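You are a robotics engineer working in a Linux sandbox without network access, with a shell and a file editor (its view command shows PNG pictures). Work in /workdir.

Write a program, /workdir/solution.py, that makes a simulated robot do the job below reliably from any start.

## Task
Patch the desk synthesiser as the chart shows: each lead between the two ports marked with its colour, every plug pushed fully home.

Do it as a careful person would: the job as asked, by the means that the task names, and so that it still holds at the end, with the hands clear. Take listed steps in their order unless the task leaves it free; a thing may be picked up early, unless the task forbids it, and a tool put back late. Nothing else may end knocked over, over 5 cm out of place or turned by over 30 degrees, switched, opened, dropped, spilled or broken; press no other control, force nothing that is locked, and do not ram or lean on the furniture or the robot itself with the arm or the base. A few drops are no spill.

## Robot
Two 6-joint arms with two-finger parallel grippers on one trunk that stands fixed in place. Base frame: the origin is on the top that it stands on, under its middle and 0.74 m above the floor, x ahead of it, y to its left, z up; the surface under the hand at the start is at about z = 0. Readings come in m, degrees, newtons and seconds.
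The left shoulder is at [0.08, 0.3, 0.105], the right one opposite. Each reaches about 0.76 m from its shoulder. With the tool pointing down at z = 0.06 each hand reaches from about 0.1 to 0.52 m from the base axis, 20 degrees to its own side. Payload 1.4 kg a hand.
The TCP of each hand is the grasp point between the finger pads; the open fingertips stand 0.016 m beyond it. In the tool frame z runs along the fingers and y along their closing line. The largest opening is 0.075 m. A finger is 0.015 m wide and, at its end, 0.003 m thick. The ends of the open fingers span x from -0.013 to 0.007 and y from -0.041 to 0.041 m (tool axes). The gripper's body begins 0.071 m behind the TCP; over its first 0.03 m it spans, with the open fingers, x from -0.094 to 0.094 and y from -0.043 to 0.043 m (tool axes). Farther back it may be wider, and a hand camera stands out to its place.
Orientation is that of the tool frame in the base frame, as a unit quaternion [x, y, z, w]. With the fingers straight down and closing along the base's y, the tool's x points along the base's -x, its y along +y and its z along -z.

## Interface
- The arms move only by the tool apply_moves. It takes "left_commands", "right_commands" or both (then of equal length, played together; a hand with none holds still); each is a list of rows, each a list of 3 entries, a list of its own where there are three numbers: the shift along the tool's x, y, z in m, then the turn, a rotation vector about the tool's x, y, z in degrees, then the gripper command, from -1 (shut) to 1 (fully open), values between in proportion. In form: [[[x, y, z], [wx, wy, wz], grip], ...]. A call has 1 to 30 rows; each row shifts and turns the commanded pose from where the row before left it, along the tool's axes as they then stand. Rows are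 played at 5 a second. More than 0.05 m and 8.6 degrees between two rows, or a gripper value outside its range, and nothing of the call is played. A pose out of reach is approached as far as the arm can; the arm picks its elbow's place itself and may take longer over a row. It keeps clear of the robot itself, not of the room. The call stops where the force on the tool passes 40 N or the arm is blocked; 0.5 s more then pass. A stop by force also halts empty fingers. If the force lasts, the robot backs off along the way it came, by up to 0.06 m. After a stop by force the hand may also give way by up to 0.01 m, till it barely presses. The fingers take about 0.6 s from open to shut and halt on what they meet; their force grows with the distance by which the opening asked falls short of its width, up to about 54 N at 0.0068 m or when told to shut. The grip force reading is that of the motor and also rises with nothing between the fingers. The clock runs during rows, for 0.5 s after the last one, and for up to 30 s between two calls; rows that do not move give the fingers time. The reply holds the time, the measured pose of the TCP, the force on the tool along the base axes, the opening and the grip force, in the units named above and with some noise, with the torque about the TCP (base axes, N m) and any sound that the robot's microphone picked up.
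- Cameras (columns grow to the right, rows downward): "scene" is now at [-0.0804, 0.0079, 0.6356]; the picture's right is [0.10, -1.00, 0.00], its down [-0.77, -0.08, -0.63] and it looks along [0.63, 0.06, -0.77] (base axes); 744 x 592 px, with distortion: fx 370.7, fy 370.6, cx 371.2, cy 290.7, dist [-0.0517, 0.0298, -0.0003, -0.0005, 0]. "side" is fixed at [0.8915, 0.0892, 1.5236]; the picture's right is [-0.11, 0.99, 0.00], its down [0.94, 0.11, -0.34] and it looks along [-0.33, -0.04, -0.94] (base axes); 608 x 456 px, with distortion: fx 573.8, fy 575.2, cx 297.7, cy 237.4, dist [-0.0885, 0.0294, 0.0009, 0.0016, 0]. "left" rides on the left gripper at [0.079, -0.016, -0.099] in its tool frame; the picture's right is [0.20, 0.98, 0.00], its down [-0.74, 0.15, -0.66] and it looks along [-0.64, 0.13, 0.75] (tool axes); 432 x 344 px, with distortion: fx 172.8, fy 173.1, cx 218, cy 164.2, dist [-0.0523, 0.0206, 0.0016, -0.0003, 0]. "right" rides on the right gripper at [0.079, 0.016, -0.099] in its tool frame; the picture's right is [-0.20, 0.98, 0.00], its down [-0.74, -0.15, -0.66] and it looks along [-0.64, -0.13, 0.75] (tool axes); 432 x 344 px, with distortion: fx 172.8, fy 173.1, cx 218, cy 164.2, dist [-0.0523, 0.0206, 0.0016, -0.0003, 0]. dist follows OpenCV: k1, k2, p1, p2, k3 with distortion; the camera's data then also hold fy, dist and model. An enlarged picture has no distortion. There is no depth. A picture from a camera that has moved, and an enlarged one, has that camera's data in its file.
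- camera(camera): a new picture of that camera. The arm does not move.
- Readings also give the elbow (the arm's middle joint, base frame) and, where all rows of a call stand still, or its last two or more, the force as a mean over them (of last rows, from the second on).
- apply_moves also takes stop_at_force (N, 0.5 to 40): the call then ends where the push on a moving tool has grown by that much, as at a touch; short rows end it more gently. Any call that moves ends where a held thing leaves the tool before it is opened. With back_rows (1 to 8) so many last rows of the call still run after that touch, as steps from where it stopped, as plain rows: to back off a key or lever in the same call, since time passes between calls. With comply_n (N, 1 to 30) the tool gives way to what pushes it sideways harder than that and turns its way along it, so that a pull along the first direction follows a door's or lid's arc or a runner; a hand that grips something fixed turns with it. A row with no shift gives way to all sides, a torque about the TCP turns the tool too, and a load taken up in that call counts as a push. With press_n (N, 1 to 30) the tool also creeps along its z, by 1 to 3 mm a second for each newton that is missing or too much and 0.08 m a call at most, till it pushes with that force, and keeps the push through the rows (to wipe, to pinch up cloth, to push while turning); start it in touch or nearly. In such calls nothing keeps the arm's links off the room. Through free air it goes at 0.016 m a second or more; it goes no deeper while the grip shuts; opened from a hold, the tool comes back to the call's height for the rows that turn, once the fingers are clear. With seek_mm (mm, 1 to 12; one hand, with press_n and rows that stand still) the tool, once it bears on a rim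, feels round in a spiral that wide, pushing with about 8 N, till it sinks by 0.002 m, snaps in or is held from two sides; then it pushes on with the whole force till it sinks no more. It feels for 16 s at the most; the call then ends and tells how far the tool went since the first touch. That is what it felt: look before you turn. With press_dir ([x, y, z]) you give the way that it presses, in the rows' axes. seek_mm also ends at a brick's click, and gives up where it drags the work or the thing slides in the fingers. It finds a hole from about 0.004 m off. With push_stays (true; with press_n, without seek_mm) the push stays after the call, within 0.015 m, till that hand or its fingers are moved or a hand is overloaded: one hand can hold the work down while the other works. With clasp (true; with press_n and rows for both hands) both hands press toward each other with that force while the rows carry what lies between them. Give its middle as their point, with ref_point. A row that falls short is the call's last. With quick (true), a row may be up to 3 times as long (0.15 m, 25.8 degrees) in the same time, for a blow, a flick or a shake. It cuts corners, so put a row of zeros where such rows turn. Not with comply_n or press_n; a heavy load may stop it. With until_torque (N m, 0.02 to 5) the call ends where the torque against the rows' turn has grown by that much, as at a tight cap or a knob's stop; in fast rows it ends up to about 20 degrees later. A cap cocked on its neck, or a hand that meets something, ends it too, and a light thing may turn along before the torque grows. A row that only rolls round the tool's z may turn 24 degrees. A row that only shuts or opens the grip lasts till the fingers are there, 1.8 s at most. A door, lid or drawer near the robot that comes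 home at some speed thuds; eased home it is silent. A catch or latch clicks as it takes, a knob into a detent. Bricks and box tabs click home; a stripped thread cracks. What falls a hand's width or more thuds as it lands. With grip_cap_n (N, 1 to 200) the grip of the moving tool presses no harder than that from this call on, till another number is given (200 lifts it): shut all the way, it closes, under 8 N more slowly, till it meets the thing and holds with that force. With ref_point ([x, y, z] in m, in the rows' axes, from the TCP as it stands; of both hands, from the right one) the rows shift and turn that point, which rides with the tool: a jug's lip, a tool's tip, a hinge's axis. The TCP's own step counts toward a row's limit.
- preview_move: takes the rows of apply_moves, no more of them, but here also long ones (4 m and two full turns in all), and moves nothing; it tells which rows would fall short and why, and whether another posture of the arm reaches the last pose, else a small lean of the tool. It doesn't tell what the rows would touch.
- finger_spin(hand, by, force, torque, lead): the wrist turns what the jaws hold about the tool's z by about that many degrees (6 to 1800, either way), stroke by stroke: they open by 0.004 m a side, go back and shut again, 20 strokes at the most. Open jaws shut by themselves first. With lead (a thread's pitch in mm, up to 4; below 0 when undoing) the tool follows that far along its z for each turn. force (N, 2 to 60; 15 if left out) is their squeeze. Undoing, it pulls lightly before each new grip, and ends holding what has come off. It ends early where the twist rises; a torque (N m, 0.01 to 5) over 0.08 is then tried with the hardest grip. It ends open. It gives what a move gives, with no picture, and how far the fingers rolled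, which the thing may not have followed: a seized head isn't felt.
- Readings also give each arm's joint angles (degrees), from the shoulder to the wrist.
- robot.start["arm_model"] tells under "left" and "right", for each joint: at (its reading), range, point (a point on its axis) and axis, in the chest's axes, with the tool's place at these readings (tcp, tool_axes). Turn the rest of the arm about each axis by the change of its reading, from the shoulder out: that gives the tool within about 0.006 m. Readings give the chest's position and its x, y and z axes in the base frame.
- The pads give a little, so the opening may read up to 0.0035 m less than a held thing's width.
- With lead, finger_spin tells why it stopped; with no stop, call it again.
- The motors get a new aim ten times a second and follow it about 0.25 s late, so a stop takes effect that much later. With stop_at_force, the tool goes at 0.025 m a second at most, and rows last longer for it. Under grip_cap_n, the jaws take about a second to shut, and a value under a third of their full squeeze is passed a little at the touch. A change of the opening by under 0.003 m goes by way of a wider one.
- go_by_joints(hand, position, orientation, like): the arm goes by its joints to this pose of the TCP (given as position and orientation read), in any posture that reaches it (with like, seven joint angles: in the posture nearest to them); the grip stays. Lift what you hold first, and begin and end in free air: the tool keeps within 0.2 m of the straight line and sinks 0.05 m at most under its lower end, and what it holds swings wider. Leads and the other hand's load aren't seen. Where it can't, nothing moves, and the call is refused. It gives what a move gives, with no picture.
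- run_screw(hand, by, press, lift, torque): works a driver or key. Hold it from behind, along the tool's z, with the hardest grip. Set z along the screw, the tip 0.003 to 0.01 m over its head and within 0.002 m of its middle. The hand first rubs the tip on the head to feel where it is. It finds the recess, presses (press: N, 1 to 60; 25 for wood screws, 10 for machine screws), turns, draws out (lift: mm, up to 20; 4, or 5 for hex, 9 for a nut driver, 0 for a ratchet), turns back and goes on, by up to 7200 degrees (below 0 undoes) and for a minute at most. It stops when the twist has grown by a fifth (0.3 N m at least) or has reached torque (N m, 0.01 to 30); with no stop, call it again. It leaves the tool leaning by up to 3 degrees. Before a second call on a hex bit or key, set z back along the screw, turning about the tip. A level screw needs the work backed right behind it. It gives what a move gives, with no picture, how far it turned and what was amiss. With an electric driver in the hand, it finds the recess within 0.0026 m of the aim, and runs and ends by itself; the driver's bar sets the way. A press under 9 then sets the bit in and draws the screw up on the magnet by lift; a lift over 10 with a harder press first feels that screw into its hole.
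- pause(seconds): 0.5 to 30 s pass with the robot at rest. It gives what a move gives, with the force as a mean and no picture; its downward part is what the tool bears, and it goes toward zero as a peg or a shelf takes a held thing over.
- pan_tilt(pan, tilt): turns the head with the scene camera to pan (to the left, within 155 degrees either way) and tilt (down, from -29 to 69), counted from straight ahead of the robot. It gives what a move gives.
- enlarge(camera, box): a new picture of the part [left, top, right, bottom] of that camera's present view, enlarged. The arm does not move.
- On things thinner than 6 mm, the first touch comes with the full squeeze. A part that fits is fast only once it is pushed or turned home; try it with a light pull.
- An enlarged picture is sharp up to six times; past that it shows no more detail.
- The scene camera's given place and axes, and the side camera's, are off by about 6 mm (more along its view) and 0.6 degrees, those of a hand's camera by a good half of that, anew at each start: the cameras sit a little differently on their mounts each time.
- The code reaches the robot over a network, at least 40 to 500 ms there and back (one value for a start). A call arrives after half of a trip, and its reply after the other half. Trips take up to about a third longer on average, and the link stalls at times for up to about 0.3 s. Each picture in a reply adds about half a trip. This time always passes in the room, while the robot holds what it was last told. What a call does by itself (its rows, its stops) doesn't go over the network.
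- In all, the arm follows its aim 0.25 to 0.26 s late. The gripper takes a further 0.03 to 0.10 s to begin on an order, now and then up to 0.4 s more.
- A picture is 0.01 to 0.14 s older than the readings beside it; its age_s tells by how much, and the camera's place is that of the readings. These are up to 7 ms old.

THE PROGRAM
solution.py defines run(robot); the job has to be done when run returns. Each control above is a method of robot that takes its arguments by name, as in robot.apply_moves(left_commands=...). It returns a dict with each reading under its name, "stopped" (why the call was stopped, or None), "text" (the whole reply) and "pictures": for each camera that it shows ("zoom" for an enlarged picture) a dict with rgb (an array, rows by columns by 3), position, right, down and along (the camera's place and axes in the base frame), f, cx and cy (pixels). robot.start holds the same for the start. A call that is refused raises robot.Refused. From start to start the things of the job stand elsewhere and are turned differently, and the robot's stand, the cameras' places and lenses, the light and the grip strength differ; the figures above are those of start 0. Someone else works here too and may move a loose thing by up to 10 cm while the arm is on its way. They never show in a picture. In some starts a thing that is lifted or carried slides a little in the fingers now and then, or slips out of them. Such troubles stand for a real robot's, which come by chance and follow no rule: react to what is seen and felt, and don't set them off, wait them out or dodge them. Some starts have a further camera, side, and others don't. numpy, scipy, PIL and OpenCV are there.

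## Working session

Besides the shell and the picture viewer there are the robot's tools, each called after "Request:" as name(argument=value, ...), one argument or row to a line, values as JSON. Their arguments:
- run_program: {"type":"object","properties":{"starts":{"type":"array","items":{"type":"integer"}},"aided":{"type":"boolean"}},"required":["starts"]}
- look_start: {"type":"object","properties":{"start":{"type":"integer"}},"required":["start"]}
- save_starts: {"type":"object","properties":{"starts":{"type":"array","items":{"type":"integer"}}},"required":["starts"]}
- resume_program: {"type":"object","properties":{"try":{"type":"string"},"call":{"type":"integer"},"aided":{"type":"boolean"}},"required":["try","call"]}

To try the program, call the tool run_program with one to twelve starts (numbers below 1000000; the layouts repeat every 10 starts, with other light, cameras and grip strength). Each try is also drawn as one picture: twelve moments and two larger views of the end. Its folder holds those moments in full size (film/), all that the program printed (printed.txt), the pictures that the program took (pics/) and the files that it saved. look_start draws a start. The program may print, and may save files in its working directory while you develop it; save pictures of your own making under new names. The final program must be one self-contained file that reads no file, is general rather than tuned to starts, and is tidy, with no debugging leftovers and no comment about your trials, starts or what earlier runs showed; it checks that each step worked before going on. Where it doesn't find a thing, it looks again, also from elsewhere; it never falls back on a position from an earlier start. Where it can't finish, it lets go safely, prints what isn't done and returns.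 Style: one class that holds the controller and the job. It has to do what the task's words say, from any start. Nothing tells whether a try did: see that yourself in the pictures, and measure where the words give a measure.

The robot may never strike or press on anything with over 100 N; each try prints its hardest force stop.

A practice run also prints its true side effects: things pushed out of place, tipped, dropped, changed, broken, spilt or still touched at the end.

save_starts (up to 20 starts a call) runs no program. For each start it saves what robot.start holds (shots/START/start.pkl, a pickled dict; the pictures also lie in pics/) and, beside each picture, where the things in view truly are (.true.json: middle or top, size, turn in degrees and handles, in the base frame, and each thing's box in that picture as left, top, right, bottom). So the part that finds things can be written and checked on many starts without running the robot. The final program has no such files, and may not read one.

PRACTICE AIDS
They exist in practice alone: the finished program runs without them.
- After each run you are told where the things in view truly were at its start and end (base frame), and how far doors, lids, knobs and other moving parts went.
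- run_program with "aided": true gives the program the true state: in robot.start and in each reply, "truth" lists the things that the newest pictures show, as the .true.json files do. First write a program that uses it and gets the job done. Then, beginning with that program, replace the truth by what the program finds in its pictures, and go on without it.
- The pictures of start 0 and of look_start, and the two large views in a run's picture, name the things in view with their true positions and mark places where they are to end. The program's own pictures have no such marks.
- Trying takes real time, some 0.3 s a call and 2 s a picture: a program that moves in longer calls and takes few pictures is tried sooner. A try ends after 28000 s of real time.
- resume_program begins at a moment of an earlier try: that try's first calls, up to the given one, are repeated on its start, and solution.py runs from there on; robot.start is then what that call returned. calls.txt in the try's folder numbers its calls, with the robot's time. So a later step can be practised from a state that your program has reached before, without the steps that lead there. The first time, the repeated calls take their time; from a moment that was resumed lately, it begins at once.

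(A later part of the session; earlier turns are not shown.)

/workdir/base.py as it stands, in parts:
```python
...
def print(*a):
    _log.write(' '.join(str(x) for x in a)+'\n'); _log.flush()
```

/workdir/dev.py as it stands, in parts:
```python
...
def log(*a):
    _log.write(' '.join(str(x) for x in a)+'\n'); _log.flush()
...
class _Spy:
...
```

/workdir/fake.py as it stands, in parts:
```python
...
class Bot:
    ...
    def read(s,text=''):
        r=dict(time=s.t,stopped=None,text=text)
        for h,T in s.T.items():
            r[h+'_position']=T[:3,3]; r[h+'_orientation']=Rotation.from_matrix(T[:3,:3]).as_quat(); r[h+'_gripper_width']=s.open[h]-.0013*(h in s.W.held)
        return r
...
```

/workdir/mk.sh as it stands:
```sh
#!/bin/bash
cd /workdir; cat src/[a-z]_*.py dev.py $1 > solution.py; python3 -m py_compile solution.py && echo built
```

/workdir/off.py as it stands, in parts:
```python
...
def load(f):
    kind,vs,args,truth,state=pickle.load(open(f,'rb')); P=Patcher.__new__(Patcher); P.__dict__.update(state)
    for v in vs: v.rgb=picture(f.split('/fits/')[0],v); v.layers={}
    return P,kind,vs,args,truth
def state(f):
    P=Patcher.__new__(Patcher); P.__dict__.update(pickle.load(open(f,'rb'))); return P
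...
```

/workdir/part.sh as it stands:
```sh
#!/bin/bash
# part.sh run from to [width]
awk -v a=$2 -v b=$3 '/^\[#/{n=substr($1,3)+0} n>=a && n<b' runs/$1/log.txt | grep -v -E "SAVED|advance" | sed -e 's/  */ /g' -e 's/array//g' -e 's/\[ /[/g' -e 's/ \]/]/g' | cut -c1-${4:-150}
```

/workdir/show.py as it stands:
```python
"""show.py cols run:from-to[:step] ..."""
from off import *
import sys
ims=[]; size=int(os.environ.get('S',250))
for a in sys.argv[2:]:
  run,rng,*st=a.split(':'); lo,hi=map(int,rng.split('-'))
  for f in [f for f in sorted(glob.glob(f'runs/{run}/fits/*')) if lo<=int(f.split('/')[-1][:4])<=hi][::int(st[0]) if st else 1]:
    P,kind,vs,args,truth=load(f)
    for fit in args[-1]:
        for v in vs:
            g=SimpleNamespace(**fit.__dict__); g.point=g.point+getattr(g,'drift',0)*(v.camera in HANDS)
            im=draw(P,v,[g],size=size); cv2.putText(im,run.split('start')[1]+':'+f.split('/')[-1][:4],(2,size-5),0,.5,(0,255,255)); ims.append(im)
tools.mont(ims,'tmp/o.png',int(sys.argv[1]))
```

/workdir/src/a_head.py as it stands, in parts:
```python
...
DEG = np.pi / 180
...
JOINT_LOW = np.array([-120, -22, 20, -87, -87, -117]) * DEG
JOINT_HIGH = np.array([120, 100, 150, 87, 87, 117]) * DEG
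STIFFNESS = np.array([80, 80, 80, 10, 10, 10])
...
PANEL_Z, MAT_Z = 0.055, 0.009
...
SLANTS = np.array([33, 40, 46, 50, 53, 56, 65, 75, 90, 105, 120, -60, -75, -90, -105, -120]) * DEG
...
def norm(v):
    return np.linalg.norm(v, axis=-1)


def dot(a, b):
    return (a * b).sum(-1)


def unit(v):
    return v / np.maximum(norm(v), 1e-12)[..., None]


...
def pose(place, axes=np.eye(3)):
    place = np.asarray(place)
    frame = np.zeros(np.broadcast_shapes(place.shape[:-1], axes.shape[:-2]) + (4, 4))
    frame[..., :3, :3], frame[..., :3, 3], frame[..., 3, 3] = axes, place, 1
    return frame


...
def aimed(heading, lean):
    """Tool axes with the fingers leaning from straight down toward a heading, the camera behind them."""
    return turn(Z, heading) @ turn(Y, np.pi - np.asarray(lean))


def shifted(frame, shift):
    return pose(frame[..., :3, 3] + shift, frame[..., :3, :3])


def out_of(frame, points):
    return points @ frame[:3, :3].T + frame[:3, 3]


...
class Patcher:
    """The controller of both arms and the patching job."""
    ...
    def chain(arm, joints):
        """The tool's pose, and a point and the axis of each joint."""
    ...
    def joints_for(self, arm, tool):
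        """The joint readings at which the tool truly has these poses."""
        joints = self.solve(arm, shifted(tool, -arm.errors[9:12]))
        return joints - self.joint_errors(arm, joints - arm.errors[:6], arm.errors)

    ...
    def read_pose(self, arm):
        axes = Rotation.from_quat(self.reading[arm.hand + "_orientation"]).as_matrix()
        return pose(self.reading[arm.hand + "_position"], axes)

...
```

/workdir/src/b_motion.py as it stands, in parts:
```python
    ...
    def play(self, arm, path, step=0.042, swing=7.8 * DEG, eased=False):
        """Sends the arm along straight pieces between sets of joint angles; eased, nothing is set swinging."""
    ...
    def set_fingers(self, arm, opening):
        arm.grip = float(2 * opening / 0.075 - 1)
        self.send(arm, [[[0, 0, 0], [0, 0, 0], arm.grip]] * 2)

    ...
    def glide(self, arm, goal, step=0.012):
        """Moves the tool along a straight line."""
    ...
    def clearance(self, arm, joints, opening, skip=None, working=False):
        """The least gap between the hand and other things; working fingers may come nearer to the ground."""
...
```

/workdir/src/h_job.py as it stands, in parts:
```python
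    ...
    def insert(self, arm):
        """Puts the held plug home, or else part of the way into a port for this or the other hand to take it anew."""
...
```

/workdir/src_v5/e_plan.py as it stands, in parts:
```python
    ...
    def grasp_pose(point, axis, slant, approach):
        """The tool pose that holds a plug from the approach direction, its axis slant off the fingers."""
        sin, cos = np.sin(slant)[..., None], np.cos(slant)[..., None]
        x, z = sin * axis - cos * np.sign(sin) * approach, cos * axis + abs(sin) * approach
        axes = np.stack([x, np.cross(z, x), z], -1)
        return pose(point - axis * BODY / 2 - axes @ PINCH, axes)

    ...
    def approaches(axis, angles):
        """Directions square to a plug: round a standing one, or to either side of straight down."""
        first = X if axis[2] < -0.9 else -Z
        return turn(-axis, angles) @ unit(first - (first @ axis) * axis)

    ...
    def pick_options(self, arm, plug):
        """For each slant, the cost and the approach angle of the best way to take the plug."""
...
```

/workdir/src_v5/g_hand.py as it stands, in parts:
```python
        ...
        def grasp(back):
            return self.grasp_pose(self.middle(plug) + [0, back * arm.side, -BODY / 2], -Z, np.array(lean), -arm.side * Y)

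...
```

```bash
cd /workdir && cat > tmp/b.py <<'E'
import re,glob,sys,collections,numpy as np
np.set_printoptions(precision=1,suppress=True,linewidth=200)
A=[];B=[];S=[]
for d in sorted(glob.glob('runs/032_*')):
    if d[-2:] in('21','25'): continue
    L=open(d+'/log.txt').read().split('\n'); st=[]
    for l in L:
        m=re.match(r'\[#(\d+).*\] enter (\w+) (\d+)',l)
        if m: name=f'{d[-2:]}:{m[2][0]}{m[3]}'
        if 'held [' in l: st=[]
        m=re.search(r'steer (\d+) \[(.*?)\] moved \[(.*?)\]',l)
        if m: st.append((int(m[1]),np.array(m[2].split(),float),np.array(m[3].split(),float)))
        if 'dip ' in l:
            miss=st[-1][2]-st[-1][1]; before=-st[-1][1]
            if 'True' in l: S.append(miss[:2])
            else: (A if np.hypot(*miss[:2])>2.2 else B).append(f'{name}#{st[-1][0]} n{len(st)} {before[:2]}>{miss}')
            st=[]
print(len(S),np.mean(S,0),np.std(S,0)); print(len(A)); print('\n'.join(A[::2])); print(len(B)); print('\n'.join(B))
E
python3 tmp/b.py | sed 's/  */ /g'; ./part.sh 032_start26 636 676 150 | grep -v "reg "
```

```text
115 [-0.2 -0.1] [0.6 0.8]
12
22:r1#338 n8 [ 2.8 -0.4]>[-1.5 2.3 1.2]
22:r5#619 n3 [-0.5 0.7]>[-2.1 2.1 -0.9]
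26:l13#196 n5 [ 0.6 -0.1]>[ 2.1 -1.2 2.6]
27:l6#605 n6 [ 0.6 -0.5]>[ 1.6 -2.2 5. ]
28:l3#317 n9 [-0.9 -0.6]>[1.9 1.5 2.2]
29:l13#125 n3 [0.4 0.3]>[1.7 1.4 4.3]
54
20:l3#311 n3 [-0.8 -0.3]>[ 0.3 -1.9 3.8]
20:r1#366 n8 [ 0.7 -0.3]>[ 1.9 -0.2 3.6]
20:r1#376 n9 [0.6 0.7]>[0. 2. 5.6]
20:r8#487 n9 [0.3 0.9]>[0.8 0.4 5.1]
20:l9#543 n8 [ 1.1 -0.2]>[1.5 0.3 5.3]
22:l6#568 n11 [ 1.4 -0.3]>[ 0. -1.6 5.6]
22:r5#628 n8 [ 1.1 -0.6]>[2. 0.2 4.2]
22:r7#771 n7 [0.3 0.4]>[ 1.3 -1.1 3.6]
22:r7#781 n9 [0.1 0.6]>[0.3 0.3 3.7]
22:l12#968 n6 [ 0.5 -0.1]>[ 0.1 -0.7 4.8]
23:r3#103 n8 [0.5 1.4]>[0.7 0.7 5.7]
23:l13#144 n7 [-0.4 -2.9]>[-0.3 -1.9 4.6]
23:l6#634 n7 [-0.1 0.6]>[ 1.2 -1.8 5.8]
23:l6#638 n3 [ 0.4 -0.5]>[ 0.8 -1.6 6.7]
23:l6#651 n8 [ 0.5 -0.8]>[ 0.4 -0.8 4.1]
24:l13#170 n7 [0.2 0.1]>[0.1 0.1 4.8]
24:l9#451 n9 [ 0.1 -0.5]>[-0.4 -1.3 4.6]
24:r5#659 n6 [-0.2 0.8]>[-0.1 0.7 4.8]
26:r10#132 n8 [0.1 0.7]>[0.1 0.7 5.1]
26:r10#142 n9 [0.1 1.1]>[-0.4 1.3 4.5]
26:l9#547 n7 [0.9 0.8]>[ 0.5 -0.7 5.1]
26:l9#550 n2 [1.3 0.1]>[1.8 0.1 4.7]
26:l6#643 n5 [ 0.1 -0.4]>[0.9 0.5 5.4]
26:l6#654 n10 [ 0.7 -0.5]>[ 0.4 -0.4 6.2]
26:l6#666 n7 [ 0.6 -0.1]>[0.6 0.3 5.1]
26:l6#674 n7 [ 0.9 -0.7]>[ 1. -0.7 6. ]
26:l6#692 n9 [-0.2 -1.1]>[-0.5 -1. 5.1]
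26:l6#701 n8 [0.3 0.5]>[0.6 1. 4.9]
26:l6#716 n11 [ 0.5 -0.5]>[ 0.5 -0.7 4.8]
26:r5#769 n8 [0.3 0.6]>[0.2 0.4 5.2]
26:l12#1110 n6 [0.8 1.2]>[0.9 0.8 5.4]
26:l12#1119 n8 [ 0.1 -0.3]>[ 0.2 -0.2 5.5]
27:r4#106 n8 [0.4 0.2]>[1.4 1. 2.2]
27:l13#192 n6 [-0. -0.5]>[ 1.3 -1.4 5.8]
27:l9#458 n7 [ 1.1 -0.2]>[ 0.7 -0.3 5.1]
27:l9#470 n11 [ 0.5 -0.8]>[0.7 0.1 5.1]
27:l9#481 n7 [-0.4 -0.6]>[-0.1 -0.3 4.4]
27:l6#614 n8 [ 0.7 -0.6]>[ 0.1 -1.7 5.5]
27:l6#627 n9 [ 0.5 -0.8]>[ 0. -1.2 4.2]
27:r7#864 n8 [0.3 0.2]>[-0.3 0.9 2.7]
27:l14#932 n6 [ 0.9 -0.3]>[ 1. -0.3 5.7]
27:l14#977 n7 [-0.6 -0.8]>[-1. -0.8 5.5]
27:l14#1051 n6 [0.7 0.5]>[0.8 0.5 5. ]
27:l14#1060 n8 [ 1. -0.2]>[ 0.8 -0.2 4.6]
28:r4#100 n8 [0.1 1.4]>[0.1 1.1 5.4]
28:r4#109 n8 [0.2 1. ]>[0.2 0.6 5. ]
28:l3#307 n6 [-1.3 -2.2]>[-0.4 -0.9 4.3]
28:l3#329 n8 [-0.6 -0.3]>[ 0.9 -1.7 3.5]
28:l6#595 n8 [ 0.9 -0.1]>[ 0.6 -0.1 4.8]
28:r2#758 n3 [-0.3 -0.2]>[2.1 0.4 0.6]
28:r2#767 n8 [-1.1 -0.3]>[ 2. -0.3 5.2]
28:r7#828 n10 [ 0.3 -0.4]>[-0.5 0.4 5.7]
29:r1#357 n9 [-0.5 0.4]>[1.8 0.9 2.4]
29:r5#676 n6 [ 0. -0.6]>[2. 0.3 2.8]
[#675 t910 r2024] stir left
 steer 676 [-4.2 1. -4.] moved [-1.1 0.6 -1.3] lag [-0.4 -1.1 0.4 -0.7 0. -0.5] F [0.7, -1.0, 0.3]
 steer 677 [-3.1 0.5 -2.7] moved [-3. 0.6 -2.4] lag [-0.3 -1. 0.3 -0.6 -0.1 -0.7] F [2.7, -1.2, 0.4]
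 glide 680 l z 111 lag [-0.4 -0.9 0.4 -0.1 0.2 -0.8] F [5.3, -1.9, 0.6] held
 steer 681 [-3.8 -2.1 0.3] moved [-5. -0.4 -0.7] lag [-0.6 -1. 0.9 -1.5 0.2 -0.9] F [4.6, -3.2, 0.5]
 fit [682, 683] c [0.3874 0.0145 0.0954] ax [-0.02 0.02 -1.] tilt 1 dr [0. 0.1 -0.2] sc 0.58 0.79 [([0.401, 0.021, 0.095], 2)]
 held [-1.3 -0.6 9.4] slant 57.5 skew 0.4 ('miss', ([-3.6, 1.4, 6.4])) True q [-37. 3. 108. 16. -3. 2.]
 steer 684 [2.7 -0.8 -1.5] moved [0.9 -0.4 -1.6] lag [-0.5 -0.6 0.5 -1.5 0.2 -0.7] F [2.8, -2.1, 0.8]
 steer 685 [1.8 -0.5 -1.9] moved [1.1 -0.8 1.3] lag [-0.4 -0.1 0.5 -1.5 0. -0.6] F [0.5, 0.5, 1.1]
 steer 686 [0.7 0.3 -4.2] moved [1.2 0.4 -1.6] lag [-0.3 0.2 0.3 -1.2 -0.2 -0.4] F [-1.0, 0.0, 1.0]
 steer 687 [-0.5 -0.1 -2.6] moved [-1. -1.3 -3.5] lag [-0.2 0.2 0.2 -0.9 -0.1 -0.5] F [-2.2, 2.2, -0.5]
 steer 688 [0.6 1.1 0.8] moved [0.3 1.1 -0.1] lag [-0.2 0.1 -0.1 -0.6 -0. -0.5] F [-2.1, 1.5, 0.3]
 steer 689 [0.3 0. -2.1] moved [0.5 0.2 -1.7] lag [-0.3 0.1 0.2 -1. 0.2 -0.5] F [-2.2, -0.1, -0.2]
 steer 690 [-0.2 -0.1 -3.3] moved [0.1 -0.9 -1.1] lag [-0.3 0.1 0.9 -1.9 0.3 -0.6] F [-0.3, -0.4, 4.3]
 steer 691 [-0.3 0.8 -6.2] moved [-0.5 -0.3 -0.7] lag [-0.1 0.7 1.3 -2.4 0.2 -0.5] F [-1.8, 2.7, 7.9]
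 steer 692 [0.2 1.1 -5.5] moved [-0.3 0.1 -0.4] lag [-0. 1.5 0.9 -1.8 0.3 -0.5] F [-5.6, 4.9, 7.0]
 bear 693 -1.5 tip [395.2 10.9 7.7] F [-0.7, 0.5, 0.1]
 dip False
 steer 694 [-3.1 1.9 -1.9] moved [-0.8 1.9 -1.7] lag [-0.3 -0.9 -0.3 -0.1 0.2 -0.5] F [0.2, -0.9, -0.1]
 steer 695 [-2.3 0. -2.2] moved [-1.6 -0.2 -0.4] lag [-0.3 -0.9 0.2 -0.5 0.1 -0.5] F [2.3, -0.6, 0.2]
 steer 696 [-0.7 0.2 -2.7] moved [0.1 0.3 -0.9] lag [-0.3 -0.8 0.6 -1. 0. -0.5] F [3.4, -1.7, -0.1]
 steer 697 [-0.8 -0.1 -1.8] moved [-1.3 0.5 -2.6] lag [-0.3 -0.8 0.4 -1. 0. -0.5] F [2.1, -1.6, 1.0]
 steer 698 [0.5 -0.5 -2.2] moved [0.7 -0.3 0.4] lag [-0.3 -0.4 0.5 -1.1 -0. -0.5] F [2.4, 0.1, 1.5]
 steer 699 [-0.1 -0.2 -5.6] moved [-0.4 -0.2 -1.2] lag [-0.3 0.1 0.7 -1.6 -0.1 -0.4] F [0.7, -0.4, 2.2]
 steer 700 [0.3 -0. -8.4] moved [0.6 0.5 -3.2] lag [-0.3 0.9 0.9 -2. -0.2 -0.5] F [-3.1, 2.1, 6.1]
 steer 701 [-0.3 -0.5 -5.2] moved [0.3 0.5 -0.3] lag [-0.5 1.5 0.9 -2.2 -0.1 -0.7] F [-7.1, 5.1, 7.5]
 bear 702 -1.5 tip [396.1 10.6 8.] F [-2.6, 1.7, -0.7]
 dip False
 steer 703 [-4.2 2.3 0.7] moved [-2.8 2.2 0.3] lag [-0.2 -1. -0.1 -0.2 0. -0.4] F [2.6, -1.6, -0.1]
 fit [704, 705] c [0.3927 0.0117 0.0967] ax [-0.01 0.01 -1.] tilt 1 dr [0.2 -0.1 0.3] sc 0.65 0.76 [([0.406, 0.018, 0.097], 1)]
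 held [-1.9 -0.3 10.6] slant 58.4 skew 0.3 ('miss', ([2.2, -1.5, 7.7])) True q [-37. 3. 108. 14. -3. 3.]
 steer 706 [-2.5 1.8 -2.8] moved [-3.5 -0.2 0.6] lag [0.1 -0.9 0.7 -1.3 0.1 -0.5] F [5.3, -3.2, 0.4]
 steer 707 [1. 2. -5.4] moved [0.2 2.3 -4.3] lag [0.2 -0.6 0.5 -1.3 0. -0.7] F [2.7, -2.6, 0.8]
 steer 708 [0.8 -0.3 -2.1] moved [-0.1 -0.8 0.2] lag [0.3 -0.2 0.4 -1.2 -0. -0.7] F [-0.6, 0.4, 0.4]
 steer 709 [0.9 0.5 -2.3] moved [0.5 -0.2 0.1] lag [0.5 0.2 0.2 -0.9 -0.3 -0.6] F [-1.6, 2.4, 1.0]
 steer 710 [0.4 0.7 -2.4] moved [3.4 4.9 -2.5] lag [-0.3 0.2 0.1 -0.8 -0. -0.6] F [-2.0, 1.0, 0.9]
 steer 711 [-3. -4.2 0.1] moved [-2.2 -3.1 -2.3] lag [-0.4 -0. -0. -0.6 0. -0.7] F [0.3, 0.2, -0.3]
 steer 712 [-0.8 -1.1 2.4] moved [-1.3 -0.6 -0.5] lag [-0.5 -0.3 -0.2 -0.6 0.1 -0.7] F [-1.4, 1.4, -0.5]
 steer 713 [0.5 -0.5 -0.1] moved [0.5 -0.5 0.5] lag [-0.5 -0.3 0.2 -1.2 0.2 -0.7] F [-2.0, 1.5, -0.3]
 steer 714 [0. -0.1 -3.6] moved [1.2 -1. 1.7] lag [-0.5 0. 0.8 -1.6 0.2 -0.6] F [0.2, 0.0, 0.7]
 steer 715 [-1.2 0.9 -9.3] moved [-0.6 0.4 -4.3] lag [-0.6 0.7 0.7 -1.4 0.4 -0.7] F [-2.9, 2.5, 5.8]
 steer 716 [-0.5 0.5 -5.] moved [-0. -0.2 -0.2] lag [-0.4 1.3 0.6 -1. 0.1 -0.6] F [-3.6, 2.9, 7.7]
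 bear 717 -1.5 tip [393.9 11.1 5.1] F [0.0, -0.5, 0.3]
 dip False
 steer 718 [-1.9 2.9 0.5] moved [-0.8 2.6 1.9] lag [0.1 -0.8 -0.6 0.1 0. -0.4] F [-1.3, 0.9, -0.2]
 steer 719 [-1. 0.3 -3.4] moved [-0.1 1.9 -1.3] lag [-0.1 -0.5 -0.4 -0.4 0. -0.5] F [1.6, -1.7, 0.6]
 steer 720 [-0.9 -1.5 -3.1] moved [0. -0.6 -0.] lag [-0.2 -0.3 0.1 -1.2 -0. -0.6] F [-1.1, -0.2, 0.9]
 steer 721 [-0.9 -0.9 -3.1] moved [1.1 -0.9 1.7] lag [-0.4 -0. 0.7 -1.5 0. -0.7] F [2.1, -0.9, 2.3]
 steer 722 [-2. -0. -4.8] moved [-1.4 0.6 -4.2] lag [-0.5 0.1 0.4 -1. 0.1 -0.7] F [1.5, -0.1, 2.1]
 steer 723 [-0.7 -0.6 -3.6] moved [-1.3 -0.2 -4.3] lag [-0.5 0.2 0.2 -0.9 0. -0.7] F [-0.9, 1.7, 0.6]
 steer 724 [0.7 -0.4 -2.2] moved [0.5 -1.2 -2.1] lag [-0.4 0.1 0.5 -1.3 -0. -0.8] F [0.1, 0.4, 2.4]
 steer 725 [0.1 0.9 -4.1] moved [0.5 1.1 -3.3] lag [-0.4 0.2 0.3 -1.1 0. -0.7] F [-0.7, 0.3, 2.8]
 dip True
 fit [726] c [0.3895 0.0139 0.0823] ax [0.01 -0. -1.] tilt 1 dr [-0.1 -0.2 0.] sc 0.66 0.76 [([0.403, 0.02, 0.083], 0)]
 held [-1.3 -0.6 9.5] slant 58.0 skew 0.5 ('miss', ([-0.4, 0.2, -6.7])) True q [-37. 4. 112. 9. -3. 3.]
```

```bash
cd /workdir && ./part.sh 032_start23 364 397 150 | grep -v "reg \|steer"; ./part.sh 032_start24 692 700 150 | grep "plan\|travel" | tail -2; ./part.sh 032_start27 520 548 200 | grep -v "reg \|steer" | head -12; ./part.sh 032_start23 890 912 150 | grep -v "reg \|steer"
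```

```text
 plan green@[0.3912 -0.0314 0.0648] ax [-0. -0. -1.] port 3 goal 3 -> right slant 40 angle -5 cost 0.2
[#366 t636 r1210] take green@[0.3912 -0.0314 0.0648] ax [-0. -0. -1.] port 3
 plan green@[0.3912 -0.0314 0.0648] ax [-0. -0. -1.] port 3 goal 3 -> right slant 40 angle -5 cost 0.2
 travel 367 right [49. 15. 50. 86. -31. 46.] span 0.000 open 0.0272
 glide 368 r z 113 lag [-0.1 -0.5 0. -0.5 0.1 -0.3] F [2.9, 2.6, 2.5] free
 plan green@[0.3912 -0.0314 0.0648] ax [-0. -0. -1.] port 3 goal 3 -> right slant 40 angle -5 cost 0.2
 glide 371 r z 99 lag [-0.4 0.2 -0.4 -0.2 0.5 -0.1] F [-1.3, 0.5, 2.3] free
 fingers 374 (0,) 0.013 52.0
[#374 t652 r1231] push right [0.3924 -0.0307 0.0575]
 bear 375 1 tip [390.9 -30.4 -18.2] F [0.8, 1.6, 4.8]
 bear 376 2 tip [390.8 -30.5 -18.5] F [0.6, -0.2, 6.3]
 bear 377 3.5 tip [390.5 -30.3 -18.7] F [0.9, 0.0, 7.1]
 bear 378 5 tip [390.9 -31.3 -19.] F [0.1, -1.4, 7.6]
 bear 379 7 tip [390.9 -31.6 -19.8] F [1.3, 1.2, 10.9]
 bear 380 9 tip [390.2 -31.5 -24.5] F [0.3, -0.6, 8.8]
 TEXT 381 ['heard: snap']
 bear 381 11 tip [388.5 -30.9 -30.6] F [1.0, -0.8, 11.6]
 bear 382 0 tip [392. -32.3 -28.2] F [-1.2, -2.5, 1.3]
[#382 t664 r1267] let_go right
 fingers 383 (np.float64(0.024),) 0.0238 0.0
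 glide 384 r z 105 lag [-0.1 -1.2 -0.9 0.1 -0.5 -0.1] F [0.4, -0.4, -1.6] free
[#384 t667 r1274] rise right
 glide 385 r z 126 lag [-0.1 -1.3 -0.8 0.2 -0.4 -0.1] F [0.7, -0.7, -1.9] free
 glide 387 r z 167 lag [-0.2 -0.7 -0.5 -0. -0.4 0.] F [-1.0, -2.0, -1.3] free
 glide 389 r z 205 lag [-0.1 0.2 -1.1 0.3 -0.4 -0.1] F [-0.7, -1.3, -0.5] free
 glide 391 r z 228 lag [0. -1.3 -1.3 0.3 -0.3 -0.2] F [-0.1, -0.6, -3.1] free
 glide 393 r z 265 lag [0.1 -1.2 -0.7 0.3 -0.4 -0.1] F [-0.5, -0.1, -2.7] free
 TEXT 395 ['the right upper arm leant on something, up to 13 N']
 travel 395 right [0. -12. 82. 70. 0. 0.] span 0.000 open 0.0238
 gauge 397 green 3 True h 0.3 sc 0.59 [([0.403, -0.038, 0.059], 0)]
 travel 695 right [53. 20. 43. 82. -24. 38.] span 0.000 open 0.0267
 plan red@[0.4113 0.0174 0.0578] ax [-0. -0. -1.] port 6 goal 6 -> right slant 40 angle 10 cost 2.8
[#522 t894 r1824] take red@[0.4782 -0.1901 0.016] ax [0.03 1. 0.] port None
 plan red@[0.4782 -0.1901 0.016] ax [0.03 1. 0.] port None goal None -> right slant 50 angle 0 cost 4.1
 travel 524 right [-6. 41. 63. 79. 41. 80.] span 0.000 open 0.0267
 refit [525, 526] c [0.4777 -0.194 0.016] ax [0.01 1. 0.] tilt 90 dr [0.7 -0.3 -0.7] sc 0.73 0.69 [([0.494, -0.192, 0.016], 90)]
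 plan red@[0.4778 -0.19 0.016] ax [0.01 1. 0.] port None goal None -> left slant 33 angle -20 cost inf
[#526 t909 r1836] SETBACK a red plug lies where no hand can take it
[#527 t909 r1838] let_go left
 fingers 528 (np.float64(0.024),) 0.0237 0.0
[#529 t913 r1841] let_go right
 fingers 530 (np.float64(0.0267),) 0.0267 0.1
 glide 531 r z 95 lag [-0.2 -1.6 -0.1 0. 0.3 -0.3] F [2.8, -0.4, -0.9] free
[#531 t916 r1844] rise right
[#894 t1406 r3215] push left [0.4868 0.1427 0.0536]
 bear 895 1 tip [486. 141.7 -14.5] F [-5.1, 1.7, 1.1]
 bear 896 2 tip [486.1 141.6 -15.] F [-1.0, 1.8, 4.9]
 bear 897 3.5 tip [485.9 142.4 -15.7] F [-3.7, 1.5, 6.0]
 bear 898 5 tip [485.9 142.3 -15.9] F [1.2, 0.5, 9.8]
 bear 899 7 tip [485.8 142.3 -16.3] F [2.2, 0.4, 11.6]
 bear 900 9 tip [485.2 142.5 -17.] F [-3.4, 0.8, 11.0]
 bear 901 11 tip [484.6 142.5 -17.9] F [-4.0, 0.5, 12.2]
 bear 902 13 tip [484.3 143. -18.5] F [-0.5, 0.6, 15.7]
 bear 903 15 tip [483.5 142.8 -19.8] F [-3.5, 1.9, 15.9]
 bear 904 17 tip [483.1 143.2 -20.5] F [-1.6, 0.9, 18.6]
 bear 905 19 tip [481.5 143.9 -22.7] F [-3.7, 1.5, 21.2]
 bear 906 22 tip [480.6 143.6 -26.1] F [0.2, -0.1, 24.9]
 bear 907 0 tip [485.8 141.1 -17.] F [-3.6, 2.0, 2.8]
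[#907 t1431 r3297] regrip left
 TEXT 908 ["left hand out of reach, approached as far as the arm can: row 1 (row 1: the arm can't take that pose from this posture; short by 0.0 m and
[#909 t1434 r3306] SETBACK the left arm fell short: out of reach
[#910 t1434 r3309] let_go left
 fingers 911 (np.float64(0.024),) 0.0238 0.0
 glide 912 l z 130 lag [0.1 -0.4 -0.5 0.4 -0.4 0.2] F [-2.2, 0.0, -1.8] free
```

```bash
cd /workdir && S=300 python3 show.py 6 032_start23:893-893 032_start24:908-908 032_start27:1072-1072 032_start22:794-794 032_start23:850-850 032_start23:1093-1093; for a in "23 890 894" "24 905 935" "27 1070 1088" "22 792 830"; do set -- $a; ./part.sh 032_start$1 $2 $3 150 | grep -v "reg \|steer\|glide\|dip" | sed 's/ F .*//' | tr '\n' ';' | sed 's/bear [0-9]* //g; s/tip //g'; echo; echo; done; grep -h "TEXT 908" runs/032_start23/log.txt; grep -h -B3 "TEXT 1413" runs/032_start21/log.txt
```

```text
[#909 t1350 r3177] push left [0.5062 0.1339 0.0552]; 1 [506.1 133.3 -10.5]; 2 [506.1 133.3 -11.]; 3.5 [506.1 133. -11.6]; 5 [505.8 132.5 -12.3]; 7 [506.9 136.1 -12.9]; 9 [506.4 135.5 -13.5]; 11 [505.9 135.3 -14.7]; 13 [504.7 134. -18.2]; 15 [505.6 137.3 -21.2]; 17 [505.1 136.2 -22.2]; 19 [504. 136.1 -23.5]; 22 [503.4 137.7 -25.2]; 0 [506.6 133.2 -17.1];[#922 t1373 r3243] regrip left; fingers 923 (0.022,) 0.0215 0.1; fingers 928 (0,) 0.0127 52.2;[#928 t1380 r3264] push left [0.5062 0.1339 0.0552]; 1 [505.9 134.5 -24.]; 2 [505.8 134.3 -24.4]; 3.5 [506. 135.1 -25.3]; 5 [506.4 136.3 -26.2]; 7 [505.9 136.4 -27.5]; 9 [505.6 136.5 -28.8]; 11 [505.1 137.9 -36.5]; TEXT 936 ['heard: snap']; 13 [504.7 138.8 -38.5]; 0 [505.9 134.2 -35.2];

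[#1073 t1722 r4178] push left [0.4879 0.134 0.0552]; 1 [487.6 133.7 -9.]; 2 [487.8 133.6 -9.5]; 3.5 [488. 135.2 -10.4]; 5 [488. 135.2 -12.6]; 7 [487.3 135. -18.5]; 9 [486.5 135.4 -19.8]; 11 [486.8 135.8 -20.3]; 13 [486.6 136.7 -21.5]; 15 [485.5 136.2 -22.7]; 17 [485.4 137. -24.5]; 19 [485.5 138.6 -30.1]; TEXT 1085 ['heard: snap']; 22 [482.8 137.9 -36.1]; 0 [486.9 133.2 -29.5];[#1086 t1748 r4271] let_go left; fingers 1087 (np.float64(0.024),) 0.0238 0.0;

[#795 t1146 r2607] push right [0.459 0.0205 0.0561]; 1 [459.6 18.9 -10.7]; 2 [459.1 19.6 -11.]; 3.5 [457.9 19.8 -11.7]; 5 [457.4 20.1 -12.2]; 7 [457.2 19.8 -13.1]; 9 [457.1 19.5 -13.3]; 11 [456.6 19.6 -14.4]; 13 [455.6 18.4 -17.6]; 15 [455.8 17.7 -21.1]; 17 [454.3 18.2 -23.]; 19 [453.8 17.4 -23.8]; 22 [452.9 16.7 -26.7]; 0 [457.7 22.1 -17.];[#808 t1170 r2689] regrip right; fingers 809 (0.022,) 0.022 0.1; fingers 813 (0,) 0.013 51.9;[#813 t1175 r2709] push right [0.459 0.0205 0.0561]; 1 [458.8 21.2 -23.5]; 2 [458.9 21. -23.4]; 3.5 [458.6 21.3 -24.6]; 5 [459.6 19.5 -25.1]; 7 [459.8 18.7 -26.3]; 9 [457.5 20.5 -28.]; 11 [458.3 18.7 -28.8]; 13 [456. 18.4 -37.5]; 15 [457.3 16.5 -37.9]; 17 [456.8 16.4 -38.7]; 19 [455.3 17.8 -39.1]; 22 [453.3 16.6 -41.7]; 0 [459.5 19.6 -34.4];[#826 t1196 r2788] let_go right; fingers 827 (np.float64(0.024),) 0.0239 0.0;[#828 t1199 r2799] rise right; travel 839 right [0. -12. 82. 70. 0. 0.] span 0.000 open 0.0239; gauge 841 white 7 False h 1.5 sc 0.39 [([0.451, 0.02, 0.061], 1)];

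      TEXT 908 ["left hand out of reach, approached as far as the arm can: row 1 (row 1: the arm can't take that pose from this posture; short by 0.0 m and 4.0 degrees)"]
        steer 1409 [13.9 -8.1 16.7] moved [ 2.8 -7.2  5.8] lag [ 0.3  3.3 -5.6  2.8 -0.4 -0.3] F [-0.9, 0.1, 0.1]
        steer 1410 [11.2 -0.9 10.9] moved [ 4.6  2.5 -7.3] lag [ 0.4 -0.5  0.  -0.4 -0.8 -0.4] F [1.6, -1.3, -3.0]
      hanging [1411, 1412] c [ 0.483  -0.0302  0.2427] ax [ 0.11  0.03 -0.99] tilt 6 dr [ 1.1 -0.6  1.8] sc 0.48 0.79 [([0.49, -0.028, 0.245], 7)] off [14.  0. 14.]
      TEXT 1413 ["left hand out of reach, approached as far as the arm can: row 1 (row 1: the arm can't take that pose from this posture; short by 0.007 m and 1.0 degrees)"]
```

View /workdir/tmp/o.png

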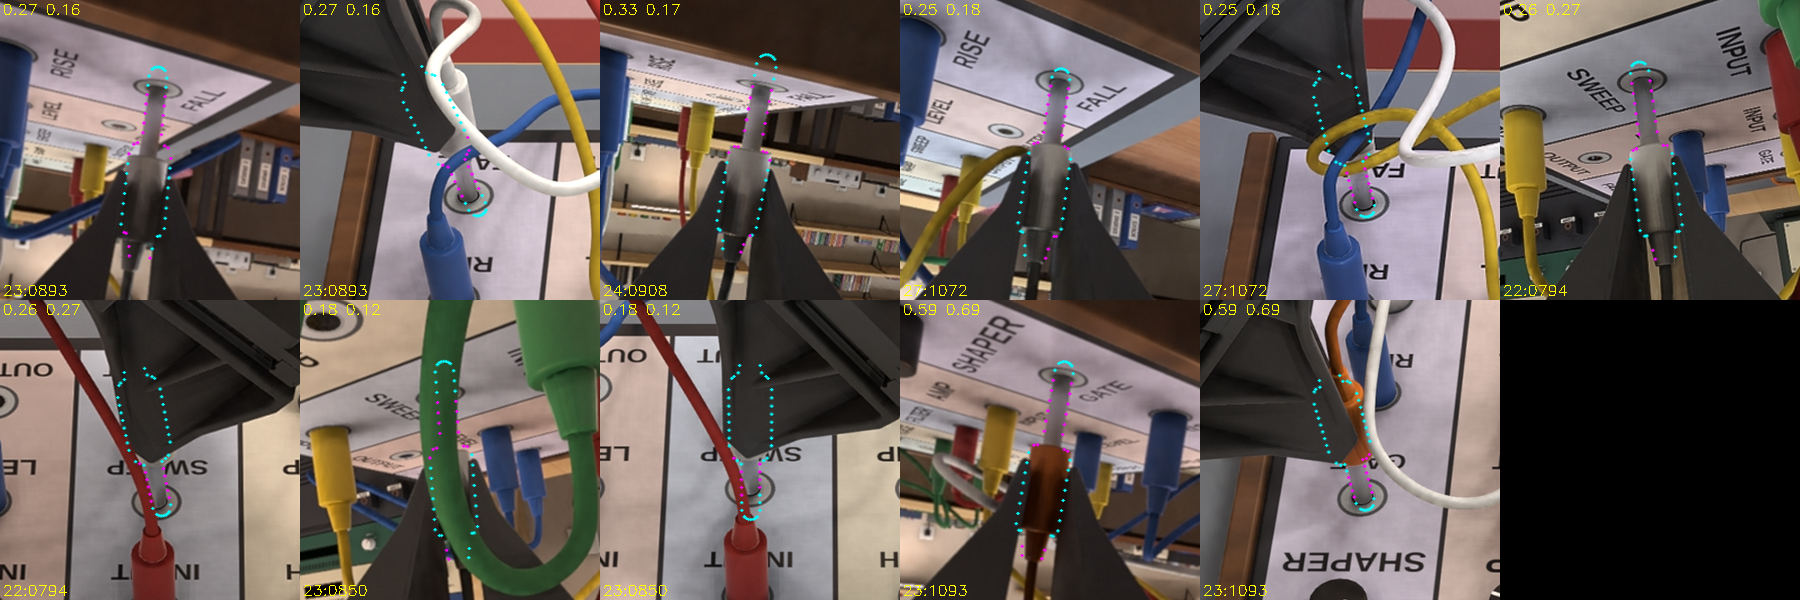

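```bash
cd /workdir && cat > x8.py <<'E'
def run(robot):
  try:
    P=Patcher(_Spy(robot)); arm=P.arms['left']; P.synth=pose([0.45,0.02,PANEL_Z])
    arm.grasp=SimpleNamespace(point=np.array([0,0,.016]),axis=Z*1e-6)
    P.set_fingers(arm,0)
    def bear(goal,force,step,swing):
        joints = P.joints_for(arm, goal)
        tool, points, axes = P.chain(arm, joints)
        torques = dot(np.cross(out_of(tool, arm.grasp.point) - points, -force * Z), axes)
        c=arm.command[:3,3].copy(); t=P.reading['time']
        P.play(arm, [joints + torques / STIFFNESS], step, swing)
        log('  F',force,'inc %.0f lag %.0f'%(1000*norm(arm.command[:3,3]-c),1000*norm((arm.command-P.read_pose(arm))[:3,3])),'dt %.1f'%(P.reading['time']-t),P.reading['left_ft_force'])
    for step,swing,fs in ((0.005,2*DEG,range(1,22,2)),(0.012,4*DEG,range(1,22,2)),(0.03,8*DEG,range(1,22,2)),(0.006,2*DEG,range(1,22,1))):
        top=pose([0.30,0.66,0.1],aimed(58*DEG,50*DEG))
        P.play(arm,[P.joints_for(arm,top)]); P.glide(arm,shifted(top,-0.085*Z)); P.glide(arm,shifted(top,-0.105*Z))
        log('case',step)
        try:
            for f in fs: bear(pose(P.tool(arm)[:3,3],top[:3,:3]),f,step,swing)
        except Setback as s: log(s)
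        try:
            r=P.reading; t=r['time']
            P.reading=robot.go_by_joints(hand='left',position=r['left_position'],orientation=r['left_orientation'],like=r['left_joint angles'])
            log('sync',P.reading['time']-t,r['left_position'],P.reading['left_position'],P.reading['text'].split('\n')[:2]); P.reading=r; arm.command=P.read_pose(arm)
        except robot.Refused as e: log('refused',e)
        P.glide(arm,top)
  except Exception: log(_tb.format_exc())
E
./mk.sh x8.py
```

```text
built
```

Request:
run_program(
  starts=[0],
  aided=true,
)

```text
start 0: the program ran to its end; ended at 103 s after 75 calls; force stops 0; side effects: none; picture: runs/034_start0/film.png
truly, at the start (base frame, m): green synthesiser lead middle [0.339, -0.416, 0.003]; green patch plug middle [0.451, -0.425, 0.007], turned 63.0 degrees; green patch plug middle [0.435, -0.47, 0.007], turned -102.0 degrees; red synthesiser lead middle [0.518, -0.301, 0.012]; red patch plug middle [0.494, -0.192, 0.016], turned 136.0 degrees; red patch plug middle [0.542, -0.192, 0.016], turned 34.0 degrees; yellow synthesiser lead middle [0.398, -0.301, 0.012]; yellow patch plug middle [0.374, -0.192, 0.016], turned 134.0 degrees; yellow patch plug middle [0.422, -0.192, 0.016], turned 49.0 degrees; blue synthesiser lead middle [0.518, 0.341, 0.012]; blue patch plug middle [0.542, 0.232, 0.016], turned -33.0 degrees; blue patch plug middle [0.494, 0.232, 0.016], turned -132.0 degrees; white synthesiser lead middle [0.208, 0.456, 0.003]; white patch plug middle [0.283, 0.539, 0.007], turned 102.0 degrees; white patch plug middle [0.311, 0.5, 0.007], turned -30.0 degrees; orange synthesiser lead middle [0.398, 0.341, 0.012]
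truly, at the end (base frame, m): green synthesiser lead middle [0.339, -0.416, 0.003]; green patch plug middle [0.451, -0.425, 0.007], turned 63.0 degrees; green patch plug middle [0.435, -0.47, 0.007], turned -102.0 degrees; red synthesiser lead middle [0.518, -0.301, 0.012]; red patch plug middle [0.494, -0.192, 0.016], turned 136.0 degrees; red patch plug middle [0.542, -0.192, 0.016], turned 34.0 degrees; yellow synthesiser lead middle [0.398, -0.301, 0.012]; yellow patch plug middle [0.374, -0.192, 0.016], turned 134.0 degrees; yellow patch plug middle [0.422, -0.192, 0.016], turned 49.0 degrees; blue synthesiser lead middle [0.518, 0.341, 0.012]; blue patch plug middle [0.542, 0.232, 0.016], turned -33.0 degrees; blue patch plug middle [0.494, 0.232, 0.016], turned -132.0 degrees; white synthesiser lead middle [0.208, 0.456, 0.003]; white patch plug middle [0.283, 0.539, 0.007], turned 102.0 degrees; white patch plug middle [0.311, 0.5, 0.007], turned -30.0 degrees; orange synthesiser lead middle [0.398, 0.341, 0.012]
```

```bash
cd /workdir && grep -v glide runs/034_start0/log.txt | cut -c1-230 | sed 's/ \[[-0-9.]*, [-0-9.]*, \([-0-9.]*\)\]$/ \1/' | tr '\n' ';' | sed 's/case/\ncase/g; s/  F//g'
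```

```text
      fingers 1 (0,) 0.0 41.6;
case 0.005; 1 inc 12 lag 7 dt 1.3 1.1; 3 inc 18 lag 24 dt 1.6 2.4; 5 inc 17 lag 40 dt 1.7 5.8; 7 inc 17 lag 56 dt 1.6 10.4; 9 inc 17 lag 72 dt 1.6 10.2; 11 inc 17 lag 87 dt 1.6 13.2; 13 inc 17 lag 102 dt 1.5 13.9; 15 inc 18 lag 117 dt 1.7 16.9; 17 inc 18 lag 134 dt 1.6 20.9; 19 inc 16 lag 149 dt 1.6 22.7; 21 inc 16 lag 162 dt 1.6 23.9;sync 1.0 [0.2915, 0.6548, 0.0031] [0.2973, 0.6602, 0.0116] ['time: 26.4', 'left_position: [0.2973, 0.6602, 0.0116]'];
case 0.012; 1 inc 12 lag 8 dt 1.0 1.0; 3 inc 17 lag 24 dt 1.2 2.6; 5 inc 17 lag 39 dt 1.2 5.2; 7 inc 18 lag 56 dt 1.3 8.1; 9 inc 17 lag 72 dt 1.1 11.4; 11 inc 17 lag 87 dt 1.2 12.7; 13 inc 17 lag 101 dt 1.2 15.6; 15 inc 19 lag 118 dt 1.1 20.1; 17 inc 17 lag 134 dt 1.2 22.1; 19 inc 16 lag 149 dt 1.2 23.8; 21 inc 16 lag 162 dt 1.2 24.5;sync 1.1000000000000014 [0.292, 0.6551, 0.0029] [0.2979, 0.6607, 0.0125] ['time: 47.7', 'left_position: [0.2979, 0.6607, 0.0125]'];
case 0.03; 1 inc 11 lag 9 dt 1.0 0.0; 3 inc 16 lag 22 dt 0.9 3.9; 5 inc 19 lag 40 dt 1.0 7.0; 7 inc 17 lag 56 dt 1.0 9.2; 9 inc 17 lag 72 dt 1.0 10.9; 11 inc 17 lag 87 dt 1.0 12.2; 13 inc 17 lag 101 dt 1.0 15.7; 15 inc 19 lag 118 dt 1.0 20.5; 17 inc 17 lag 134 dt 0.9 22.1; 19 inc 16 lag 149 dt 1.0 21.5; 21 inc 16 lag 162 dt 1.0 24.9;sync 1.0 [0.2917, 0.6548, 0.003] [0.2979, 0.6599, 0.0122] ['time: 66.8', 'left_position: [0.2979, 0.6599, 0.0122]'];
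case 0.006; 1 inc 12 lag 9 dt 1.3 1.1; 2 inc 8 lag 15 dt 1.2 1.8; 3 inc 10 lag 24 dt 1.3 4.7; 4 inc 9 lag 32 dt 1.2 3.5; 5 inc 9 lag 41 dt 1.1 5.1; 6 inc 8 lag 48 dt 1.2 6.5; 7 inc 9 lag 57 dt 1.2 10.6; 8 inc 8 lag 64 dt 1.2 8.5; 9 inc 9 lag 72 dt 1.2 11.6; 10 inc 9 lag 80 dt 1.3 12.7; 11 inc 9 lag 88 dt 1.1 11.2; 12 inc 9 lag 95 dt 1.2 14.3; 13 inc 9 lag 103 dt 1.2 15.1; 14 inc 9 lag 110 dt 1.2 14.8; 15 inc 9 lag 119 dt 1.1 18.3; 16 inc 8 lag 127 dt 1.2 17.6; 17 inc 8 lag 134 dt 1.2 19.1; 18 inc 8 lag 141 dt 1.2 21.5; 19 inc 8 lag 149 dt 1.1 21.5; 20 inc 8 lag 156 dt 1.2 22.0;      TEXT 70 ['stopped in row 2 (left hand): the arm was blocked (hand on something outside); the commanded pose is now the measured one'];the left arm fell short: stopped in row 2 (left hand): the arm was blocked (hand on something outside); the commanded pose is now the measured one;sync 1.0 [0.297, 0.6606, 0.0133] [0.2983, 0.6602, 0.0143] ['time: 100.6', 'left_position: [0.2983, 0.6602, 0.0143]'];
```

```bash
cd /workdir && cat > tmp/b.py <<'E'
import sys; sys.path.insert(0,'/workdir')
from off import *
import re,glob
np.set_printoptions(precision=1,linewidth=220)
P=pickle.load(open(glob.glob('runs/032_start27/fits/0526*')[0],'rb'))[4]; Q=state('runs/032_start27/state_prep.pkl'); Q.__dict__.update(P); P=Q
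arm=P.arms['right']; print(SLANTS/DEG, P.synth[:3,3], arm.errors[:6]/DEG)
for plug in [p for p in P.plugs if p.colour=='red']:
    if plug.point is None: continue
    if plug.point[0]<.5: plug.axis=unit(np.array([0.01,1,0]))
    print(plug.point,plug.axis,P.pick_options(arm,plug)[0])
    for ang in (-8,-4,0,4,8):
        tools=P.grasp_pose(plug.point,plug.axis,SLANTS,P.approaches(plug.axis,ang*DEG))
        j=P.joints_for(arm,tools); r=P.joints_for(arm,shifted(tools,.045*Z))
        m=np.minimum(np.minimum(j,r)-JOINT_LOW,JOINT_HIGH-np.maximum(j,r))*[1,1,.4,1,1,1]
        print(ang,'margin',(m.min(-1)/DEG).round().astype(int),m.argmin(-1),'gap',(1000*P.clearance(arm,j,.026,plug,True)).round().astype(int))
E
python3 tmp/b.py; grep -h "plan .*goal None" runs/032_*/log.txt | awk '{split($2,a,"@"); print a[1], $(NF-6),$(NF-4),$NF}' | sort | uniq -c | awk '{printf "%s %s %s %s x%s; ", $2,$3,$4,$5,$1}' | cut -c1-2500
```

```text
[  33.   40.   46.   50.   53.   56.   65.   75.   90.  105.  120.  -60.  -75.  -90. -105. -120.] [0.4 0.  0.1] [-0.4 -0.   0.   0.6 -0.9  2.8]
[ 0.5 -0.2  0. ] [0. 1. 0.] [inf inf inf 4.2 inf inf inf inf inf inf inf inf inf inf inf inf]
-8 margin [ -7  -6  -6  -6  -7  -7  -9 -12 -18 -28 -43 -13 -17 -26 -37 -41] [3 3 3 3 3 3 3 3 3 3 3 3 3 3 3 3] gap [-30 -16  -4   3   4   2  -2  -6 -11  -8  -8  -8  -6 -10 -12 -24]
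-4 margin [ -2  -1   0   0   0  -1  -2  -5 -10 -18 -31  -5  -9 -15 -25 -38] [3 3 3 3 3 3 3 3 3 3 3 3 3 3 3 3] gap [-29 -14  -2   4   3   1  -3  -8 -11  -7  -8  -9  -5 -11 -12 -21]
0 margin [  3   5   6   6   6   6   4   2  -3 -10 -21   3  -1  -7 -15 -29] [3 3 3 3 3 3 3 3 3 3 3 3 3 3 3 3] gap [-27 -13   0   3   2   0  -4  -9 -11  -8  -8  -9  -6 -12 -12 -19]
4 margin [  8  10  11  12  12  12  11   9   4  -3 -13  10   6   1  -7 -19] [3 3 3 3 3 3 3 3 3 3 3 3 3 3 3 3] gap [-29 -14  -2   2   0  -1  -6 -10 -10  -9  -8  -9  -7 -12 -12 -21]
8 margin [ 13  16  17  18  18  18  17  15  11   4  -7  16  13   8   0 -12] [3 3 3 3 3 3 3 3 3 3 3 3 3 3 3 3] gap [-30 -16  -4   1  -1  -2  -7 -12  -9 -11  -7  -8  -9 -11 -14 -23]
[ 0.5 -0.2  0. ] [ 0.6  0.5 -0.6] [ 9.   9.9 10.9 11.3 11.8  inf  inf  inf  inf  inf  inf  inf  inf  inf  inf  inf]
-8 margin [-30 -30 -30 -31 -31 -31 -42 -48 -58 -68 -78 -34 -43 -53 -62 -72] [5 5 5 5 5 5 3 3 3 3 3 3 3 3 3 3] gap [ 14  14  14  14  15  15  15   0   6 -10 -42  -5  -4 -18 -20 -28]
-4 margin [-28 -28 -29 -29 -30 -30 -40 -47 -57 -68 -78 -32 -42 -52 -61 -71] [5 5 5 5 5 5 3 3 3 3 3 3 3 3 3 3] gap [ 13  13  14  14  14  14  14   2   7 -10 -41  -2  -4 -22 -21 -29]
0 margin [-25 -26 -27 -27 -28 -29 -31 -46 -56 -67 -77 -31 -41 -51 -61 -71] [5 5 5 5 5 5 3 3 3 3 3 3 3 3 3 3] gap [ 12  13  13  13  13  13  13   6   4 -10 -39   0  -4 -26 -20 -29]
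4 margin [-23 -24 -25 -26 -27 -27 -30 -45 -55 -66 -77 -30 -40 -50 -60 -70] [5 5 5 5 5 5 5 3 3 3 3 3 3 3 3 3] gap [ 11  12  12  12  12  12  13  10  -1  -8 -38   1  -3 -24 -19 -29]
8 margin [-20 -21 -23 -24 -25 -26 -29 -44 -55 -66 -77 -29 -39 -49 -59 -70] [5 5 5 5 5 5 5 3 3 3 3 3 3 3 3 3] gap [ 10  11  11  11  11  12  12  13  -5  -9 -37   4  -1 -22 -20 -28]
blue left 46 2.0 x2; blue left 50 1.7 x1; blue left 50 3.1 x1; blue left 53 2.5 x1; blue left 53 2.7 x1; blue left 53 2.8 x3; blue left 53 2.9 x2; blue left 53 3.0 x3; blue left 53 3.1 x3; blue left 53 3.2 x1; blue left 53 3.3 x1; blue left 53 3.4 x2; blue left 53 3.8 x1; blue left 53 4.0 x3; blue left 53 4.1 x2; blue left 53 4.2 x2; blue left 53 4.5 x2; blue left 53 5.2 x2; blue left 53 5.4 x1; blue left 56 2.2 x1; blue left 90 10.0 x4; blue left 90 10.1 x1; blue left 90 8.5 x3; blue left 90 9.1 x1; blue left 90 9.2 x7; blue left 90 9.3 x3; blue left 90 9.7 x1; green right -75 8.8 x16; green right -90 8.7 x3; green right -90 8.8 x3; green right 50 1.7 x13; green right 50 1.9 x1; green right 50 2.3 x2; green right 50 2.7 x3; green right 50 4.3 x1; orange left -90 9.3 x1; orange left 50 1.7 x1; orange left 50 1.8 x1; orange left 50 1.9 x1; orange left 50 2.2 x3; orange left 50 2.3 x4; orange left 53 2.4 x1; orange left 53 2.5 x3; orange left 53 2.6 x1; orange left 56 3.2 x3; orange left 56 3.5 x3; orange left 56 3.7 x3; orange left 56 3.8 x2; orange left 56 4.0 x2; orange left 56 4.1 x1; orange left 56 4.2 x1; orange left 56 4.4 x1; orange left 56 5.0 x3; red left 33 inf x1; red right 105 9.4 x1; red right 46 11.2 x1; red right 50 2.1 x3; red right 50 2.2 x3; red right 50 2.3 x1; red right 50 2.4 x1; red right 50 4.1 x3; red right 53 2.4 x12; red right 53 2.5 x2; red right 53 2.6 x3; red right 53 2.8 x3; red right 53 3.0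 x7; red right 53 3.1 x3; red right 53 3.4 x1; red right 53 3.8 x2; red right 56 5.5 x3; white left -75 8.5 x2; white left -75 8.9 x8; white left -90 8.9 x2; white left 50 1.7 x4; white left 50 1.8 x4; white left 50 2.3 x1; white left 50 2.4 x2; white left 50 2.5 x2; white left 50 3.1 x6; white left 50 3.6 x1; white left 50 3.7 x2; white left 56 8.6 x1; yellow right 50 1.7 x5; yellow right 50 1.8 x36; yellow right 50 1.9 x4; 
```

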